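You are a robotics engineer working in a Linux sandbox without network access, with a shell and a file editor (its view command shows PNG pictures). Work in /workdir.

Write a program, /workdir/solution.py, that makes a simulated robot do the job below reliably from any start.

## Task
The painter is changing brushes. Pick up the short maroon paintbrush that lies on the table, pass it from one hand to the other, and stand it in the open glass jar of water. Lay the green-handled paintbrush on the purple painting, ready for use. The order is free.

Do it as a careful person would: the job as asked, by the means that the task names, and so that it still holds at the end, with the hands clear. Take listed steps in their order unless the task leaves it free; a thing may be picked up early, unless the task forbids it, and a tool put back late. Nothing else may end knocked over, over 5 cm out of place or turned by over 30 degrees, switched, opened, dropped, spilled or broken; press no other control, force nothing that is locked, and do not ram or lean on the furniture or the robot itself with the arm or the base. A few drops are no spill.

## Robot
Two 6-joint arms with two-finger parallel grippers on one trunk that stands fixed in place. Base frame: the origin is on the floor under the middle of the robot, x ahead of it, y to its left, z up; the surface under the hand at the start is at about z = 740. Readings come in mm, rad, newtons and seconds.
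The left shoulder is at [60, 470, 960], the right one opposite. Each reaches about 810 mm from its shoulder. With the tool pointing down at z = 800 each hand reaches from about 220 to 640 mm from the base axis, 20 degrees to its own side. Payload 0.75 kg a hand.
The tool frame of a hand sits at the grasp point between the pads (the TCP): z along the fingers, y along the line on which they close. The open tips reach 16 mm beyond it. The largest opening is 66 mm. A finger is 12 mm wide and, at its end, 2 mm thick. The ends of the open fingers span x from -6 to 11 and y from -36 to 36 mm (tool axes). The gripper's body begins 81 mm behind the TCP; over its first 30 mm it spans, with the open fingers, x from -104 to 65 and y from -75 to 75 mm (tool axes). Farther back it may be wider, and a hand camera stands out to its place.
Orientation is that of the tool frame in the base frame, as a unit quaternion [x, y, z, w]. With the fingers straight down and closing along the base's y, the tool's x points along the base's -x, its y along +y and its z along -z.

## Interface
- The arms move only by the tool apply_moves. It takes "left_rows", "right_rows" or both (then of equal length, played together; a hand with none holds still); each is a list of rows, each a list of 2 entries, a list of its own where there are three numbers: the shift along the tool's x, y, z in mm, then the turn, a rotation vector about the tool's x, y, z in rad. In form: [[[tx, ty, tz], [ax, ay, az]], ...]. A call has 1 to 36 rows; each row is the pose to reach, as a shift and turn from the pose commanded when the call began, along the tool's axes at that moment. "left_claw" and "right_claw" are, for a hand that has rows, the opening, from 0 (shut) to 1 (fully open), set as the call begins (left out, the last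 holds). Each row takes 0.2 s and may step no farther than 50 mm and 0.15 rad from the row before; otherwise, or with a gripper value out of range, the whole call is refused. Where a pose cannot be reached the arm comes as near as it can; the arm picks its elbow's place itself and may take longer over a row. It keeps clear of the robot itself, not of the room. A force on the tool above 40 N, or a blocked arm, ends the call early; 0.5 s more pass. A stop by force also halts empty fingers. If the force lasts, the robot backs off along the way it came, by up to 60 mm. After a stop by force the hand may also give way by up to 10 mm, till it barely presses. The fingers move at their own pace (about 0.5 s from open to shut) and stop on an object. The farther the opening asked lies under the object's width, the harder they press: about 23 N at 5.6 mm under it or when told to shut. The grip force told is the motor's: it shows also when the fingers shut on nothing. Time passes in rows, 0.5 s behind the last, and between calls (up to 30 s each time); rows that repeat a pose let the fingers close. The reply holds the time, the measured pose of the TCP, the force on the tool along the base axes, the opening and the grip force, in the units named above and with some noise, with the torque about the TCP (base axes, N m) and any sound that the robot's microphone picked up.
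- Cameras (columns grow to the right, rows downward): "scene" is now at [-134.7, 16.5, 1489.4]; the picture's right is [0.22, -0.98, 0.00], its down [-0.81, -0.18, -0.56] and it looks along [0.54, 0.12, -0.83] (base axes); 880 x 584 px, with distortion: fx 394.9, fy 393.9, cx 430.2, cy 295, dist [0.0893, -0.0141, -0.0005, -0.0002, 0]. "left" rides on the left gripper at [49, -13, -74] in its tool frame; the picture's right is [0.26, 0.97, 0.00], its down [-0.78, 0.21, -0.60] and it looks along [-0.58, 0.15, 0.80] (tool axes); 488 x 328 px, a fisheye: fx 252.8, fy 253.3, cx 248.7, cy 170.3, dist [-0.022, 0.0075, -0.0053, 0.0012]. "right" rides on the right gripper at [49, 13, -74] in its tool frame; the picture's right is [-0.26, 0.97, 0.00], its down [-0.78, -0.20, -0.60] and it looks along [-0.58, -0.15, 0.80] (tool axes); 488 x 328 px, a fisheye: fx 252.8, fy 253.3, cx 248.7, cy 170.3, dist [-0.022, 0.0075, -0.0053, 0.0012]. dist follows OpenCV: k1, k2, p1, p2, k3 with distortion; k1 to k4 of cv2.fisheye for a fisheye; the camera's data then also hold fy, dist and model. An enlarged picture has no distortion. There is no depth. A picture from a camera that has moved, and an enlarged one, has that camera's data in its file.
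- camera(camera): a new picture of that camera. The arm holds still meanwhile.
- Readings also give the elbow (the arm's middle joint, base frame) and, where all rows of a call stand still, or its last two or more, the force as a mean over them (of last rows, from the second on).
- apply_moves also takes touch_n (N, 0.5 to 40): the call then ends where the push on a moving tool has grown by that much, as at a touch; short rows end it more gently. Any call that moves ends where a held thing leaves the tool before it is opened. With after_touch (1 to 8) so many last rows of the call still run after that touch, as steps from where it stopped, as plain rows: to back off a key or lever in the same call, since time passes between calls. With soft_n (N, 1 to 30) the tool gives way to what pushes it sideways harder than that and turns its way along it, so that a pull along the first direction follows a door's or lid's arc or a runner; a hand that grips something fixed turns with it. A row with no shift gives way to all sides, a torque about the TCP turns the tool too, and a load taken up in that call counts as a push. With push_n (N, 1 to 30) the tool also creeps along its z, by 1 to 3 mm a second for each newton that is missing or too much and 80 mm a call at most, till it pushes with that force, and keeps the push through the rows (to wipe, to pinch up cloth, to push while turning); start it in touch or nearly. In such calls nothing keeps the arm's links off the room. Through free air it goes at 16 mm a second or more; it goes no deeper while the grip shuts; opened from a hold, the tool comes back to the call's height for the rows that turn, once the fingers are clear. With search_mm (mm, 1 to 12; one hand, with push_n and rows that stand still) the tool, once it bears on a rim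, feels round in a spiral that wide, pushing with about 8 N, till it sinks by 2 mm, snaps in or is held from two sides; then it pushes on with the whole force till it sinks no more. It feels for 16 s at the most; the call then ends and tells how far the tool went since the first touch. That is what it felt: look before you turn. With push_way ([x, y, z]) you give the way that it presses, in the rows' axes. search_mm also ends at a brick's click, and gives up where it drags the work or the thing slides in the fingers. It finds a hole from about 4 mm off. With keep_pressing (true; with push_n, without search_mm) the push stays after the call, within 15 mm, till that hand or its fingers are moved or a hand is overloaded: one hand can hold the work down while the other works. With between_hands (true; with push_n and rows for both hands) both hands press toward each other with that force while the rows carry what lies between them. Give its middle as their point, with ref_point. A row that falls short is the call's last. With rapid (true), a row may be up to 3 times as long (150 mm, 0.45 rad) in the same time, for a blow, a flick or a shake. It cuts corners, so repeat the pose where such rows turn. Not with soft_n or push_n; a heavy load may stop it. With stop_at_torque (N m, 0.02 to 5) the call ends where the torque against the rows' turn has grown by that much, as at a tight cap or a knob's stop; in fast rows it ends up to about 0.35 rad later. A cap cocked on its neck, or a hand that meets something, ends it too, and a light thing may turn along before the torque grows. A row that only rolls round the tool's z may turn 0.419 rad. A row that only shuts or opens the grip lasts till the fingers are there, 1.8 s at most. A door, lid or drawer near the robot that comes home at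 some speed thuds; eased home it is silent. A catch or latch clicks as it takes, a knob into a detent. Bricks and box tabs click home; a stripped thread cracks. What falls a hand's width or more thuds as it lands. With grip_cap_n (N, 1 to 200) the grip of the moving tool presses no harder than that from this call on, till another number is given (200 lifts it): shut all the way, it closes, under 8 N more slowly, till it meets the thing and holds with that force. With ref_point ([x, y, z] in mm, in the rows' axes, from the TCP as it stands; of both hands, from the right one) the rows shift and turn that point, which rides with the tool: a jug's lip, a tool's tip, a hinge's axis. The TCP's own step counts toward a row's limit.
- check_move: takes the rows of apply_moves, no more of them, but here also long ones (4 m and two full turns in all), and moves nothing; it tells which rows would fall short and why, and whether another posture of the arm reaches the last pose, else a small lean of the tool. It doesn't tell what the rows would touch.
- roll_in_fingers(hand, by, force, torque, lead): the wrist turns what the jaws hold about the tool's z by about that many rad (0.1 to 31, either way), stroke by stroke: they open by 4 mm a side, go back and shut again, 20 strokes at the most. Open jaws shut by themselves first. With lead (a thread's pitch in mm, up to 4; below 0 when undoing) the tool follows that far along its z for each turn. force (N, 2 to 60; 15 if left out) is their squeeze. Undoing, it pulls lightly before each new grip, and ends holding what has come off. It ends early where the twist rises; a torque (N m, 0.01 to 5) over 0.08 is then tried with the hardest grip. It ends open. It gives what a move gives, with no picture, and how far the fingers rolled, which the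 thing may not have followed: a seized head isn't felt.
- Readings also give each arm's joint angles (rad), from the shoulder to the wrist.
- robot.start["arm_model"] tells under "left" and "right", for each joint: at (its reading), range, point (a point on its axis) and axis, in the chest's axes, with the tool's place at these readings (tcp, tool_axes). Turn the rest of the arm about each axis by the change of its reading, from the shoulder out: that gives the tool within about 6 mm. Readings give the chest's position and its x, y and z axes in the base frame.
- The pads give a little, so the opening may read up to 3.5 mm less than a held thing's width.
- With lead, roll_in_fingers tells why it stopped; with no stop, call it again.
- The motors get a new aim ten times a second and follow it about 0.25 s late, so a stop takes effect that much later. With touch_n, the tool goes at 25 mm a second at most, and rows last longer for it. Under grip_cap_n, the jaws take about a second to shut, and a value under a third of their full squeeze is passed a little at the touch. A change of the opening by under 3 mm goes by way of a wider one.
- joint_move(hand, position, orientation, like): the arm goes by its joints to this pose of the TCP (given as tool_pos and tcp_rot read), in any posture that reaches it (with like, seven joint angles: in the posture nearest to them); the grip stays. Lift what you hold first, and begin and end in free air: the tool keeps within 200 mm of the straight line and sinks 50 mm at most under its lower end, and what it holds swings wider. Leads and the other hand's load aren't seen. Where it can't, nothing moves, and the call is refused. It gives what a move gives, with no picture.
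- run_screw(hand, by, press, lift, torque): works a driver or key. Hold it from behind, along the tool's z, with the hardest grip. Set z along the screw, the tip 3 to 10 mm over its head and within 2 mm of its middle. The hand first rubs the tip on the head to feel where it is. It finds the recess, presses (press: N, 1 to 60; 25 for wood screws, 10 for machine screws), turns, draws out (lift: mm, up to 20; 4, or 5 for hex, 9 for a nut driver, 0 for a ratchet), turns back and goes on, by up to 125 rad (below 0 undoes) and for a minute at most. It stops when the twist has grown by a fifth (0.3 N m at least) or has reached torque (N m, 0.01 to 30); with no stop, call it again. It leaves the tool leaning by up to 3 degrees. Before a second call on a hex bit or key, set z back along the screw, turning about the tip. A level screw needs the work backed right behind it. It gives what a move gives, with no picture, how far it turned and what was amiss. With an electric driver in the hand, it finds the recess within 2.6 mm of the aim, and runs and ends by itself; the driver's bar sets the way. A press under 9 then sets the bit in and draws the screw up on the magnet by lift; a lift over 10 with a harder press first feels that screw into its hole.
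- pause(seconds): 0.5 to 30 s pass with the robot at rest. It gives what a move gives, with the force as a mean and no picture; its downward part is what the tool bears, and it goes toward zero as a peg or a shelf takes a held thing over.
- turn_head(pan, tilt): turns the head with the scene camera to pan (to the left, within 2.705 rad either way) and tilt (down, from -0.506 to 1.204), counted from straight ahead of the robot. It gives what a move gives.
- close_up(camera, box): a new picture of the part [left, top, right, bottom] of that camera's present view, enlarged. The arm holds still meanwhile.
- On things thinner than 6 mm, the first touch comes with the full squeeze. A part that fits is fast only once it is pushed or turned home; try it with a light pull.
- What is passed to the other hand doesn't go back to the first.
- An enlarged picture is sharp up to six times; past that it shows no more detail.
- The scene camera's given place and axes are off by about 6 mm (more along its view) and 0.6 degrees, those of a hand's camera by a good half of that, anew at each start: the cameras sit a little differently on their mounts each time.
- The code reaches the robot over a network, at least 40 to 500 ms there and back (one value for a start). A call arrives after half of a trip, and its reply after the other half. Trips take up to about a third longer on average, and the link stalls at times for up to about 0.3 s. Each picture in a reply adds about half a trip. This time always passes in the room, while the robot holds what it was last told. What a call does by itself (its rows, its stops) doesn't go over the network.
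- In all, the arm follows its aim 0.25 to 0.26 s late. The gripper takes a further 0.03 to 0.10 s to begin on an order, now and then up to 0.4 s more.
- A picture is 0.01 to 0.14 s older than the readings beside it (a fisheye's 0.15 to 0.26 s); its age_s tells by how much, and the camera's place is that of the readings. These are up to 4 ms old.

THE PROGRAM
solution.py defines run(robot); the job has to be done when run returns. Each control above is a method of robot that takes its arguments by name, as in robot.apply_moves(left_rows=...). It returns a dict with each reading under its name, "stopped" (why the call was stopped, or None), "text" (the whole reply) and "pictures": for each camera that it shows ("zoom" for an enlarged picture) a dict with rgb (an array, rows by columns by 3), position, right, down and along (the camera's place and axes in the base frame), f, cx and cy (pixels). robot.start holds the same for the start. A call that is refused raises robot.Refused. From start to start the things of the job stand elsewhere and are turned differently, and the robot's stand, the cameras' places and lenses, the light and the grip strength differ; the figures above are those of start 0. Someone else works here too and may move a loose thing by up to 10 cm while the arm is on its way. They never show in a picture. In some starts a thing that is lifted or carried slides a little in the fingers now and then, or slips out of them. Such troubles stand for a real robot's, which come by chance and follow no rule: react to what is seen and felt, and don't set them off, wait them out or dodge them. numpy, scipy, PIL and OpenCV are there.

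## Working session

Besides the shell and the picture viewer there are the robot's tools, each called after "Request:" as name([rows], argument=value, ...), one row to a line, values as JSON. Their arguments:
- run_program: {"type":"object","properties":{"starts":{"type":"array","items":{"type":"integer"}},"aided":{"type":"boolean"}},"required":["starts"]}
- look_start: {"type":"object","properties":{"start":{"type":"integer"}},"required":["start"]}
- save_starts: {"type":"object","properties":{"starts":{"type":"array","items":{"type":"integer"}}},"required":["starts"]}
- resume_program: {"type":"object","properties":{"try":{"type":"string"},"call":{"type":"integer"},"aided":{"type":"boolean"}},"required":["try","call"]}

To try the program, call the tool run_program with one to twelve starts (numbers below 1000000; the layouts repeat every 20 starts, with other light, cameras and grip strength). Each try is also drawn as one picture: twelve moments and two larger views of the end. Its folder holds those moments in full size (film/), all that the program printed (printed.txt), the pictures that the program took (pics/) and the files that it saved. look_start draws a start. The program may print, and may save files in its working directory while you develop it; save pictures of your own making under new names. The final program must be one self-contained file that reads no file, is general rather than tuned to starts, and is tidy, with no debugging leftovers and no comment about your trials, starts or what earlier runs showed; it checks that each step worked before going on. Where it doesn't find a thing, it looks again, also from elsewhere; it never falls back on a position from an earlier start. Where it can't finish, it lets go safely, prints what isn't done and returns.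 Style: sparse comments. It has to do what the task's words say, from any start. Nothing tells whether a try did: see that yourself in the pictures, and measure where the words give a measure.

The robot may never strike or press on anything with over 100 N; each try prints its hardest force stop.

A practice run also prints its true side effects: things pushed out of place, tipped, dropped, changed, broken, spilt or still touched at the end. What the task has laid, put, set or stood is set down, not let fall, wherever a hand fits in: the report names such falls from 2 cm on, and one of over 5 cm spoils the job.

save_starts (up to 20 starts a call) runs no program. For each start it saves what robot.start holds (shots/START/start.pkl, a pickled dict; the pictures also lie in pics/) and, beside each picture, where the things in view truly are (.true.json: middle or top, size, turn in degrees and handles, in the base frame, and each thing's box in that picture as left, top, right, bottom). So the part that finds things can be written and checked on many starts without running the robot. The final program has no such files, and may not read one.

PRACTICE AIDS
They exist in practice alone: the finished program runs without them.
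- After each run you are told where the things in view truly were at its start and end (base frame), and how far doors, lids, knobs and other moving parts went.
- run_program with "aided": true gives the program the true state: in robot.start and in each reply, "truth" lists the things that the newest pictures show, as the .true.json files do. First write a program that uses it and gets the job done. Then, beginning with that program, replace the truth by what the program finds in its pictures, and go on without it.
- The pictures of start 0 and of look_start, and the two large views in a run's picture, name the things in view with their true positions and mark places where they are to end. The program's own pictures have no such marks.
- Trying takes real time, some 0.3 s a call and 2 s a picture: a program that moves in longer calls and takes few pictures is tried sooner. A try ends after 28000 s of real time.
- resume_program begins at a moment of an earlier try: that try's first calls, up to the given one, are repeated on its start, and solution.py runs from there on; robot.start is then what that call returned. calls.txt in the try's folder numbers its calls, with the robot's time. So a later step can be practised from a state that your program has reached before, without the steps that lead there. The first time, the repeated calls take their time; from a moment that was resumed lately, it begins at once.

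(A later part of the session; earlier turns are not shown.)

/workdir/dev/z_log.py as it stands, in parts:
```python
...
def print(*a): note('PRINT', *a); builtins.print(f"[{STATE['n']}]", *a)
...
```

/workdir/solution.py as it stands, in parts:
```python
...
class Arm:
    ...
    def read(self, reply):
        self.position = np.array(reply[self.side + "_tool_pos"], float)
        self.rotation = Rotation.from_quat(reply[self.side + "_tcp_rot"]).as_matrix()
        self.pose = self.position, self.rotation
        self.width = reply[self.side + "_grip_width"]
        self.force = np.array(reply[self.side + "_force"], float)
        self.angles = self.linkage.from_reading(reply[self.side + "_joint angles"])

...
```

Request:
run_program(starts=[1207,1209,1210,1212,1214,1215,1216,1217,1218,1219,1231,1273])

```text
start 1207: the program ran to its end; ended at 336 s after 202 calls; force stops 0; side effects: none; picture: runs/027_start1207/film.png
truly, at the start (base frame, mm): short maroon paintbrush middle [311.0, -128.0, 744.0], turned -147.0 degrees; flat paintbrush middle [287.0, 146.0, 747.0], turned -115.0 degrees; painted canvas panel middle [510.0, 230.0, 742.0], turned 180.0 degrees; glass jar middle [557.0, -21.0, 791.0], turned 25.0 degrees; sky blue paint pot middle [540.0, 469.0, 751.0], turned 116.0 degrees; mauve paint pot middle [582.0, 468.0, 751.0], turned 5.0 degrees; black paint pot middle [541.0, 511.0, 751.0], turned 5.0 degrees; pink paint pot middle [624.0, 467.0, 751.0], turned -32.0 degrees; grey paint pot middle [583.0, 510.0, 751.0], turned -32.0 degrees; lid middle [700.0, -150.0, 747.0], turned 180.0 degrees
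truly, at the end (base frame, mm): short maroon paintbrush middle [574.0, -29.0, 839.0], turned 159.0 degrees; brush jar top [557.0, -21.0, 744.0], turned 25.0 degrees; flat paintbrush middle [505.0, 231.0, 751.0], turned -120.0 degrees; painted canvas panel middle [512.0, 229.0, 742.0], turned -180.0 degrees; sky blue paint pot middle [540.0, 469.0, 751.0], turned 116.0 degrees; black paint pot middle [541.0, 511.0, 751.0], turned 5.0 degrees; mauve paint pot middle [582.0, 468.0, 751.0], turned 5.0 degrees; grey paint pot middle [583.0, 510.0, 751.0], turned -32.0 degrees
Done: the green brush is lying on the painting.
Done: the maroon brush is standing in the jar.

start 1209: the program ran to its end; ended at 332 s after 203 calls; force stops 0; side effects: none; picture: runs/027_start1209/film.png
truly, at the start (base frame, mm): short maroon paintbrush middle [496.0, -154.0, 744.0], turned -162.0 degrees; brush jar top [364.0, -11.0, 744.0], turned -124.0 degrees; flat paintbrush middle [309.0, 341.0, 747.0], turned -90.0 degrees; painted canvas panel middle [510.0, 230.0, 742.0], turned -180.0 degrees; glass jar middle [364.0, -11.0, 791.0], turned -124.0 degrees; sky blue paint pot middle [540.0, 469.0, 751.0], turned 116.0 degrees; mauve paint pot middle [582.0, 468.0, 751.0], turned 5.0 degrees; black paint pot middle [541.0, 511.0, 751.0], turned 5.0 degrees; pink paint pot middle [624.0, 467.0, 751.0], turned -32.0 degrees; grey paint pot middle [583.0, 510.0, 751.0], turned -32.0 degrees
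truly, at the end (base frame, mm): short maroon paintbrush middle [384.0, -13.0, 841.0], turned 174.0 degrees; brush jar top [364.0, -11.0, 744.0], turned -124.0 degrees; flat paintbrush middle [537.0, 246.0, 751.0], turned -94.0 degrees; painted canvas panel middle [515.0, 230.0, 742.0], turned 180.0 degrees; sky blue paint pot middle [540.0, 469.0, 751.0], turned 116.0 degrees; black paint pot middle [541.0, 511.0, 751.0], turned 5.0 degrees; mauve paint pot middle [582.0, 468.0, 751.0], turned 5.0 degrees; grey paint pot middle [583.0, 510.0, 751.0], turned -32.0 degrees
Done: the green brush is lying on the painting.
Done: the maroon brush is standing in the jar.

start 1210: the program ran to its end; ended at 344 s after 215 calls; force stops 0; side effects: none; picture: runs/027_start1210/film.png
truly, at the start (base frame, mm): short maroon paintbrush middle [463.0, -203.0, 744.0], turned 151.0 degrees; flat paintbrush middle [282.0, 503.0, 747.0], turned 96.0 degrees; painted canvas panel middle [510.0, 230.0, 742.0], turned 180.0 degrees; sky blue paint pot middle [540.0, 469.0, 751.0], turned 116.0 degrees; glass jar middle [346.0, -67.0, 791.0], turned -11.0 degrees; black paint pot middle [541.0, 511.0, 751.0], turned 5.0 degrees; mauve paint pot middle [582.0, 468.0, 751.0], turned 5.0 degrees; grey paint pot middle [583.0, 510.0, 751.0], turned -32.0 degrees; pink paint pot middle [624.0, 467.0, 751.0], turned -32.0 degrees; red paint pot middle [625.0, 509.0, 751.0], turned -69.0 degrees; paint palette middle [646.0, 488.0, 748.0], turned 179.0 degrees; ice blue paint pot middle [666.0, 466.0, 751.0], turned 116.0 degrees; coral paint pot middle [667.0, 508.0, 751.0], turned 5.0 degrees; paint rag middle [517.0, 679.0, 749.0], its own corners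 [[586.0, 772.0, 743.0], [451.0, 778.0, 755.0], [451.0, 583.0, 754.0], [589.0, 584.0, 750.0]], 63% lying open; violet paint pot middle [708.0, 465.0, 751.0], turned 42.0 degrees; rinse bowl middle [641.0, 613.0, 766.0], turned -145.0 degrees
truly, at the end (base frame, mm): short maroon paintbrush middle [327.0, -67.0, 842.0], turned -5.0 degrees; brush jar top [346.0, -67.0, 744.0], turned -11.0 degrees; flat paintbrush middle [530.0, 225.0, 751.0], turned 93.0 degrees; painted canvas panel middle [513.0, 230.0, 742.0], turned 180.0 degrees; sky blue paint pot middle [540.0, 469.0, 751.0], turned 116.0 degrees; black paint pot middle [541.0, 511.0, 751.0], turned 5.0 degrees; mauve paint pot middle [582.0, 468.0, 751.0], turned 5.0 degrees; grey paint pot middle [583.0, 510.0, 751.0], turned -32.0 degrees
Done: the green brush is lying on the painting.
Done: the maroon brush is standing in the jar.

start 1212: the program ran to its end; ended at 342 s after 216 calls; force stops 0; side effects: none; picture: runs/027_start1212/film.png
truly, at the start (base frame, mm): short maroon paintbrush middle [474.0, -140.0, 744.0], turned 162.0 degrees; brush jar top [529.0, -43.0, 744.0], turned -75.0 degrees; flat paintbrush middle [315.0, 265.0, 747.0], turned -93.0 degrees; painted canvas panel middle [510.0, 230.0, 742.0], turned -180.0 degrees; sky blue paint pot middle [540.0, 469.0, 751.0], turned 116.0 degrees; mauve paint pot middle [582.0, 468.0, 751.0], turned 5.0 degrees; black paint pot middle [541.0, 511.0, 751.0], turned 5.0 degrees; pink paint pot middle [624.0, 467.0, 751.0], turned -32.0 degrees; grey paint pot middle [583.0, 510.0, 751.0], turned -32.0 degrees; ice blue paint pot middle [666.0, 467.0, 751.0], turned 116.0 degrees; paint palette middle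 [646.0, 488.0, 748.0], turned 179.0 degrees; red paint pot middle [625.0, 509.0, 751.0], turned -69.0 degrees; coral paint pot middle [667.0, 509.0, 751.0], turned 5.0 degrees; violet paint pot middle [708.0, 466.0, 751.0], turned 42.0 degrees; glass jar middle [529.0, -43.0, 791.0], turned -75.0 degrees; cream paint pot middle [709.0, 508.0, 751.0], turned 5.0 degrees
truly, at the end (base frame, mm): short maroon paintbrush middle [513.0, -33.0, 840.0], turned -30.0 degrees; brush jar top [529.0, -43.0, 744.0], turned -75.0 degrees; flat paintbrush middle [523.0, 229.0, 751.0], turned -88.0 degrees; painted canvas panel middle [514.0, 231.0, 742.0], turned -180.0 degrees; sky blue paint pot middle [540.0, 469.0, 751.0], turned 116.0 degrees; black paint pot middle [541.0, 511.0, 751.0], turned 5.0 degrees; mauve paint pot middle [582.0, 468.0, 751.0], turned 5.0 degrees; grey paint pot middle [583.0, 510.0, 751.0], turned -32.0 degrees
Done: the green brush is lying on the painting.
Done: the maroon brush is standing in the jar.

start 1214: the program ran to its end; ended at 390 s after 221 calls; force stops 0; side effects: none; picture: runs/027_start1214/film.png
truly, at the start (base frame, mm): short maroon paintbrush middle [386.0, -158.0, 744.0], turned -155.0 degrees; brush jar top [348.0, -6.0, 744.0], turned 90.0 degrees; flat paintbrush middle [322.0, 263.0, 747.0], turned -80.0 degrees; painted canvas panel middle [510.0, 230.0, 742.0], turned 180.0 degrees; glass jar middle [348.0, -6.0, 791.0], turned 90.0 degrees; sky blue paint pot middle [540.0, 469.0, 751.0], turned 116.0 degrees; lid middle [700.0, -150.0, 747.0], turned 180.0 degrees; mauve paint pot middle [582.0, 468.0, 751.0], turned 5.0 degrees; black paint pot middle [541.0, 511.0,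 751.0], turned 5.0 degrees
truly, at the end (base frame, mm): short maroon paintbrush middle [348.0, -26.0, 841.0], turned 86.0 degrees; brush jar top [348.0, -6.0, 744.0], turned 90.0 degrees; flat paintbrush middle [520.0, 225.0, 751.0], turned -73.0 degrees; painted canvas panel middle [515.0, 232.0, 742.0], turned -180.0 degrees; sky blue paint pot middle [540.0, 469.0, 751.0], turned 116.0 degrees; black paint pot middle [541.0, 511.0, 751.0], turned 5.0 degrees; mauve paint pot middle [582.0, 468.0, 751.0], turned 5.0 degrees; grey paint pot middle [583.0, 510.0, 751.0], turned -32.0 degrees
Done: the green brush is lying on the painting.
Done: the maroon brush is standing in the jar.

start 1215: the program ran to its end; ended at 290 s after 200 calls; force stops 0; side effects: none; picture: runs/027_start1215/film.png
truly, at the start (base frame, mm): short maroon paintbrush middle [358.0, -129.0, 744.0], turned -161.0 degrees; brush jar top [520.0, -51.0, 744.0], turned -165.0 degrees; flat paintbrush middle [287.0, 280.0, 747.0], turned -112.0 degrees; painted canvas panel middle [510.0, 230.0, 742.0], turned 180.0 degrees; glass jar middle [520.0, -51.0, 791.0], turned -165.0 degrees; sky blue paint pot middle [540.0, 469.0, 751.0], turned 116.0 degrees; mauve paint pot middle [582.0, 468.0, 751.0], turned 5.0 degrees; black paint pot middle [541.0, 511.0, 751.0], turned 5.0 degrees; pink paint pot middle [624.0, 467.0, 751.0], turned -32.0 degrees; grey paint pot middle [583.0, 510.0, 751.0], turned -32.0 degrees; red paint pot middle [625.0, 509.0, 751.0], turned -69.0 degrees; paint palette middle [646.0, 488.0, 748.0], turned 179.0 degrees; ice blue paint pot middle [666.0, 466.0, 751.0], turned 116.0 degrees; lid middle [700.0, -150.0, 747.0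], turned 180.0 degrees
truly, at the end (base frame, mm): short maroon paintbrush middle [506.0, -38.0, 842.0], turned -33.0 degrees; flat paintbrush middle [495.0, 232.0, 751.0], turned -119.0 degrees; painted canvas panel middle [508.0, 231.0, 742.0], turned 180.0 degrees; sky blue paint pot middle [540.0, 469.0, 751.0], turned 116.0 degrees; black paint pot middle [541.0, 511.0, 751.0], turned 5.0 degrees; mauve paint pot middle [582.0, 468.0, 751.0], turned 5.0 degrees; grey paint pot middle [583.0, 510.0, 751.0], turned -32.0 degrees
Done: the green brush is lying on the painting.
Done: the maroon brush is standing in the jar.

start 1216: the program ran to its end; ended at 343 s after 203 calls; force stops 0; side effects: none; picture: runs/027_start1216/film.png
truly, at the start (base frame, mm): short maroon paintbrush middle [449.0, -168.0, 744.0], turned -10.0 degrees; flat paintbrush middle [230.0, 290.0, 747.0], turned -70.0 degrees; painted canvas panel middle [460.0, 280.0, 742.0], turned 180.0 degrees; glass jar middle [349.0, -68.0, 791.0], turned 130.0 degrees; sky blue paint pot middle [490.0, 519.0, 751.0], turned 116.0 degrees; mauve paint pot middle [532.0, 518.0, 751.0], turned 5.0 degrees; pink paint pot middle [574.0, 517.0, 751.0], turned -32.0 degrees; black paint pot middle [491.0, 561.0, 751.0], turned 5.0 degrees; ice blue paint pot middle [616.0, 516.0, 751.0], turned 116.0 degrees; grey paint pot middle [533.0, 560.0, 751.0], turned -32.0 degrees; paint palette middle [596.0, 538.0, 748.0], turned 179.0 degrees; red paint pot middle [575.0, 559.0, 751.0], turned -69.0 degrees; violet paint pot middle [658.0, 515.0, 751.0], turned 42.0 degrees; coral paint pot middle [617.0, 558.0, 751.0], turned 5.0 degrees; cream paint pot middle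 [659.0, 557.0, 751.0], turned 5.0 degrees; brown paint pot middle [700.0, 515.0, 751.0], turned 5.0 degrees
truly, at the end (base frame, mm): short maroon paintbrush middle [368.0, -76.0, 842.0], turned 156.0 degrees; brush jar top [349.0, -68.0, 744.0], turned 130.0 degrees; flat paintbrush middle [464.0, 261.0, 751.0], turned -71.0 degrees; painted canvas panel middle [460.0, 280.0, 742.0], turned 180.0 degrees; sky blue paint pot middle [490.0, 519.0, 751.0], turned 116.0 degrees; black paint pot middle [491.0, 561.0, 751.0], turned 5.0 degrees; mauve paint pot middle [532.0, 518.0, 751.0], turned 5.0 degrees; grey paint pot middle [533.0, 560.0, 751.0], turned -32.0 degrees; pink paint pot middle [574.0, 517.0, 751.0], turned -32.0 degrees; red paint pot middle [575.0, 559.0, 751.0], turned -69.0 degrees
Done: the green brush is lying on the painting.
Done: the maroon brush is standing in the jar.

start 1217: the program ran to its end; ended at 355 s after 215 calls; force stops 0; side effects: none; picture: runs/027_start1217/film.png
truly, at the start (base frame, mm): short maroon paintbrush middle [310.0, -122.0, 744.0], turned 147.0 degrees; brush jar top [463.0, -41.0, 744.0], turned -93.0 degrees; flat paintbrush middle [256.0, 373.0, 747.0], turned 105.0 degrees; painted canvas panel middle [460.0, 230.0, 742.0], turned 180.0 degrees; glass jar middle [463.0, -41.0, 791.0], turned -93.0 degrees; sky blue paint pot middle [490.0, 469.0, 751.0], turned 116.0 degrees; mauve paint pot middle [532.0, 468.0, 751.0], turned 5.0 degrees; black paint pot middle [491.0, 511.0, 751.0], turned 5.0 degrees; grey paint pot middle [533.0, 510.0, 751.0], turned -32.0 degrees; pink paint pot middle [574.0, 467.0, 751.0], turned -32.0 degrees; red paint pot middle [575.0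, 509.0, 751.0], turned -69.0 degrees; paint palette middle [596.0, 488.0, 748.0], turned 179.0 degrees; ice blue paint pot middle [616.0, 466.0, 751.0], turned 116.0 degrees; coral paint pot middle [617.0, 508.0, 751.0], turned 5.0 degrees; violet paint pot middle [658.0, 465.0, 751.0], turned 42.0 degrees; cream paint pot middle [659.0, 507.0, 751.0], turned 5.0 degrees
truly, at the end (base frame, mm): short maroon paintbrush middle [478.0, -42.0, 833.0], turned 174.0 degrees; brush jar top [463.0, -41.0, 744.0], turned -93.0 degrees; flat paintbrush middle [467.0, 239.0, 751.0], turned 109.0 degrees; painted canvas panel middle [460.0, 230.0, 742.0], turned 180.0 degrees; sky blue paint pot middle [490.0, 469.0, 751.0], turned 116.0 degrees; black paint pot middle [491.0, 511.0, 751.0], turned 5.0 degrees; mauve paint pot middle [532.0, 468.0, 751.0], turned 5.0 degrees; grey paint pot middle [533.0, 510.0, 751.0], turned -32.0 degrees; paint rag middle [467.0, 679.0, 749.0], its own corners [[536.0, 772.0, 743.0], [401.0, 778.0, 755.0], [401.0, 583.0, 754.0], [539.0, 584.0, 750.0]], 63% lying open; pink paint pot middle [574.0, 467.0, 751.0], turned -32.0 degrees; red paint pot middle [575.0, 509.0, 751.0], turned -69.0 degrees; paint palette middle [596.0, 488.0, 748.0], turned 179.0 degrees
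Done: the green brush is lying on the painting.
Done: the maroon brush is standing in the jar.

start 1218: the program ran to its end; ended at 350 s after 213 calls; force stops 0; side effects: none; picture: runs/027_start1218/film.png
truly, at the start (base frame, mm): short maroon paintbrush middle [536.0, -229.0, 744.0], turned -21.0 degrees; brush jar top [512.0, -107.0, 744.0], turned -116.0 degrees; flat paintbrush middle [306.0, 373.0, 747.0], turned -79.0 degrees; painted canvas panel middle [510.0, 230.0, 742.0], turned 180.0 degrees; glass jar middle [512.0, -107.0, 791.0], turned -116.0 degrees; sky blue paint pot middle [540.0, 469.0, 751.0], turned 116.0 degrees; mauve paint pot middle [582.0, 468.0, 751.0], turned 5.0 degrees; black paint pot middle [541.0, 511.0, 751.0], turned 5.0 degrees; pink paint pot middle [624.0, 467.0, 751.0], turned -32.0 degrees; lid middle [700.0, -150.0, 747.0], turned 180.0 degrees; grey paint pot middle [583.0, 510.0, 751.0], turned -32.0 degrees
truly, at the end (base frame, mm): short maroon paintbrush middle [496.0, -97.0, 842.0], turned -33.0 degrees; brush jar top [512.0, -107.0, 744.0], turned -116.0 degrees; flat paintbrush middle [509.0, 224.0, 751.0], turned -77.0 degrees; painted canvas panel middle [507.0, 229.0, 742.0], turned 180.0 degrees; sky blue paint pot middle [540.0, 469.0, 751.0], turned 116.0 degrees; black paint pot middle [541.0, 511.0, 751.0], turned 5.0 degrees; mauve paint pot middle [582.0, 468.0, 751.0], turned 5.0 degrees; grey paint pot middle [583.0, 510.0, 751.0], turned -32.0 degrees; paint rag middle [517.0, 679.0, 749.0], its own corners [[586.0, 772.0, 743.0], [451.0, 778.0, 755.0], [451.0, 583.0, 754.0], [589.0, 584.0, 750.0]], 63% lying open
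Done: the green brush is lying on the painting.
Done: the maroon brush is standing in the jar.

start 1219: the program ran to its end; ended at 386 s after 214 calls; force stops 0; side effects: none; picture: runs/027_start1219/film.png
truly, at the start (base frame, mm): short maroon paintbrush middle [444.0, -95.0, 744.0], turned 169.0 degrees; brush jar top [495.0, -3.0, 744.0], turned -90.0 degrees; flat paintbrush middle [248.0, 336.0, 747.0], turned -86.0 degrees; painted canvas panel middle [510.0, 230.0, 742.0], turned -180.0 degrees; glass jar middle [495.0, -3.0, 791.0], turned -90.0 degrees; sky blue paint pot middle [540.0, 469.0, 751.0], turned 116.0 degrees; mauve paint pot middle [582.0, 468.0, 751.0], turned 5.0 degrees; black paint pot middle [541.0, 511.0, 751.0], turned 5.0 degrees; grey paint pot middle [583.0, 510.0, 751.0], turned -32.0 degrees; pink paint pot middle [624.0, 467.0, 751.0], turned -32.0 degrees; red paint pot middle [625.0, 509.0, 751.0], turned -69.0 degrees; paint palette middle [646.0, 488.0, 748.0], turned 179.0 degrees; ice blue paint pot middle [666.0, 467.0, 751.0], turned 116.0 degrees; coral paint pot middle [667.0, 509.0, 751.0], turned 5.0 degrees; violet paint pot middle [708.0, 466.0, 751.0], turned 42.0 degrees; lid middle [700.0, -150.0, 747.0], turned -180.0 degrees
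truly, at the end (base frame, mm): short maroon paintbrush middle [512.0, -13.0, 841.0], turned 158.0 degrees; brush jar top [495.0, -3.0, 744.0], turned -90.0 degrees; flat paintbrush middle [505.0, 216.0, 751.0], turned -90.0 degrees; painted canvas panel middle [510.0, 230.0, 742.0], turned -180.0 degrees; sky blue paint pot middle [540.0, 469.0, 751.0], turned 116.0 degrees; black paint pot middle [541.0, 511.0, 751.0], turned 5.0 degrees; mauve paint pot middle [582.0, 468.0, 751.0], turned 5.0 degrees; grey paint pot middle [583.0, 510.0, 751.0], turned -32.0 degrees
Done: the green brush is lying on the painting.
Done: the maroon brush is standing in the jar.

start 1231: the program ran to its end; ended at 495 s after 297 calls; force stops 0; side effects: none; picture: runs/027_start1231/film.png
truly, at the start (base frame, mm): short maroon paintbrush middle [650.0, -218.0, 744.0], turned 1.0 degrees; brush jar top [513.0, -31.0, 744.0], turned 4.0 degrees; flat paintbrush middle [312.0, 223.0, 747.0], turned -94.0 degrees; painted canvas panel middle [510.0, 230.0, 742.0], turned 180.0 degrees; glass jar middle [513.0, -31.0, 791.0], turned 4.0 degrees; sky blue paint pot middle [540.0, 469.0, 751.0], turned 116.0 degrees; mauve paint pot middle [582.0, 468.0, 751.0], turned 5.0 degrees
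truly, at the end (base frame, mm): short maroon paintbrush middle [531.0, -36.0, 841.0], turned 169.0 degrees; brush jar top [513.0, -31.0, 744.0], turned 4.0 degrees; flat paintbrush middle [491.0, 229.0, 751.0], turned -89.0 degrees; painted canvas panel middle [518.0, 230.0, 742.0], turned -180.0 degrees; sky blue paint pot middle [540.0, 469.0, 751.0], turned 116.0 degrees; black paint pot middle [541.0, 511.0, 751.0], turned 5.0 degrees; mauve paint pot middle [582.0, 468.0, 751.0], turned 5.0 degrees; grey paint pot middle [583.0, 510.0, 751.0], turned -32.0 degrees
Setback: the grip did not suit the other hand, so the brush was laid down anew
Done: the green brush is lying on the painting.
Done: the maroon brush is standing in the jar.

start 1273: the program ran to its end; ended at 417 s after 297 calls; force stops 0; side effects: none; picture: runs/027_start1273/film.png
truly, at the start (base frame, mm): short maroon paintbrush middle [289.0, -414.0, 744.0], turned -130.0 degrees; brush jar top [305.0, -266.0, 744.0], turned -116.0 degrees; flat paintbrush middle [613.0, 241.0, 747.0], turned 28.0 degrees; painted canvas panel middle [523.0, -127.0, 742.0], turned 135.0 degrees; glass jar middle [305.0, -266.0, 791.0], turned -116.0 degrees; lid middle [389.0, -530.0, 747.0], turned 135.0 degrees
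truly, at the end (base frame, mm): short maroon paintbrush middle [300.0, -248.0, 841.0], turned -78.0 degrees; flat paintbrush middle [534.0, -130.0, 751.0], turned -180.0 degrees; painted canvas panel middle [524.0, -122.0, 742.0], turned 135.0 degrees; lid middle [389.0, -530.0, 747.0], turned 135.0 degrees; glass jar middle [305.0, -266.0, 791.0], turned -116.0 degrees; flat paintbrush middle [298.0, -790.0, 864.0], turned 159.0 degrees; round paintbrush middle [322.0, -774.0, 834.0], turned 109.0 degrees; flat paintbrush middle [370.0, -791.0, 853.0], turned -1.0 degrees; flat paintbrush middle [344.0, -778.0, 832.0], turned 56.0 degrees; tablet middle [677.0, 647.0, 1034.0], turned 136.0 degrees; flat paintbrush middle [303.0, -810.0, 827.0], turned 174.0 degrees; long maroon paintbrush middle [302.0, -840.0, 880.0], turned -143.0 degrees; flat paintbrush middle [360.0, -804.0, 827.0], turned -29.0 degrees; flat paintbrush middle [309.0, -820.0, 823.0], turned -162.0 degrees; round paintbrush middle [352.0, -828.0, 835.0], turned -38.0 degrees
Setback: the left arm does not reach the painting
Done: the green brush is lying on the painting.
Done: the maroon brush is standing in the jar.
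```

```bash
cd /workdir && md5sum solution.py dev/cand_026.py && python -c "import ast;ast.parse(open('solution.py').read());print('ok')" && wc -l solution.py && grep -nE "open\(|imwrite|imread|pickle|truth|np\.save|np\.load" solution.py; grep -n "#" solution.py | head -60
```

```text
d5812976b8721bcd4723f2840fab220d  solution.py
d5812976b8721bcd4723f2840fab220d  dev/cand_026.py
ok
1338 solution.py
25:# Places along a brush count from the butt of its handle.
231:# Height over the rim, radius and weight of the circles that the jar's glass shows.
298:    # An edge with more of the dark handle beyond it is only a streak of gloss.
300:    # An edge without the handle's colour inside it is that of a shadow or of something else.
688:            # An absolute move, so that the aim is known exactly again.
705:            # Friction also stalls the arm, until it has got going.
865:        # Once passed, a brush that falls must be within the taker's reach.
1050:        # A leaning hand stands on one finger, and has to sink as the fingers close.
1140:        # Rather than make do with the painting's rim, leave the brush to the nearer arm.
1177:            # Something dark behind the butt can mislead a single look.
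```

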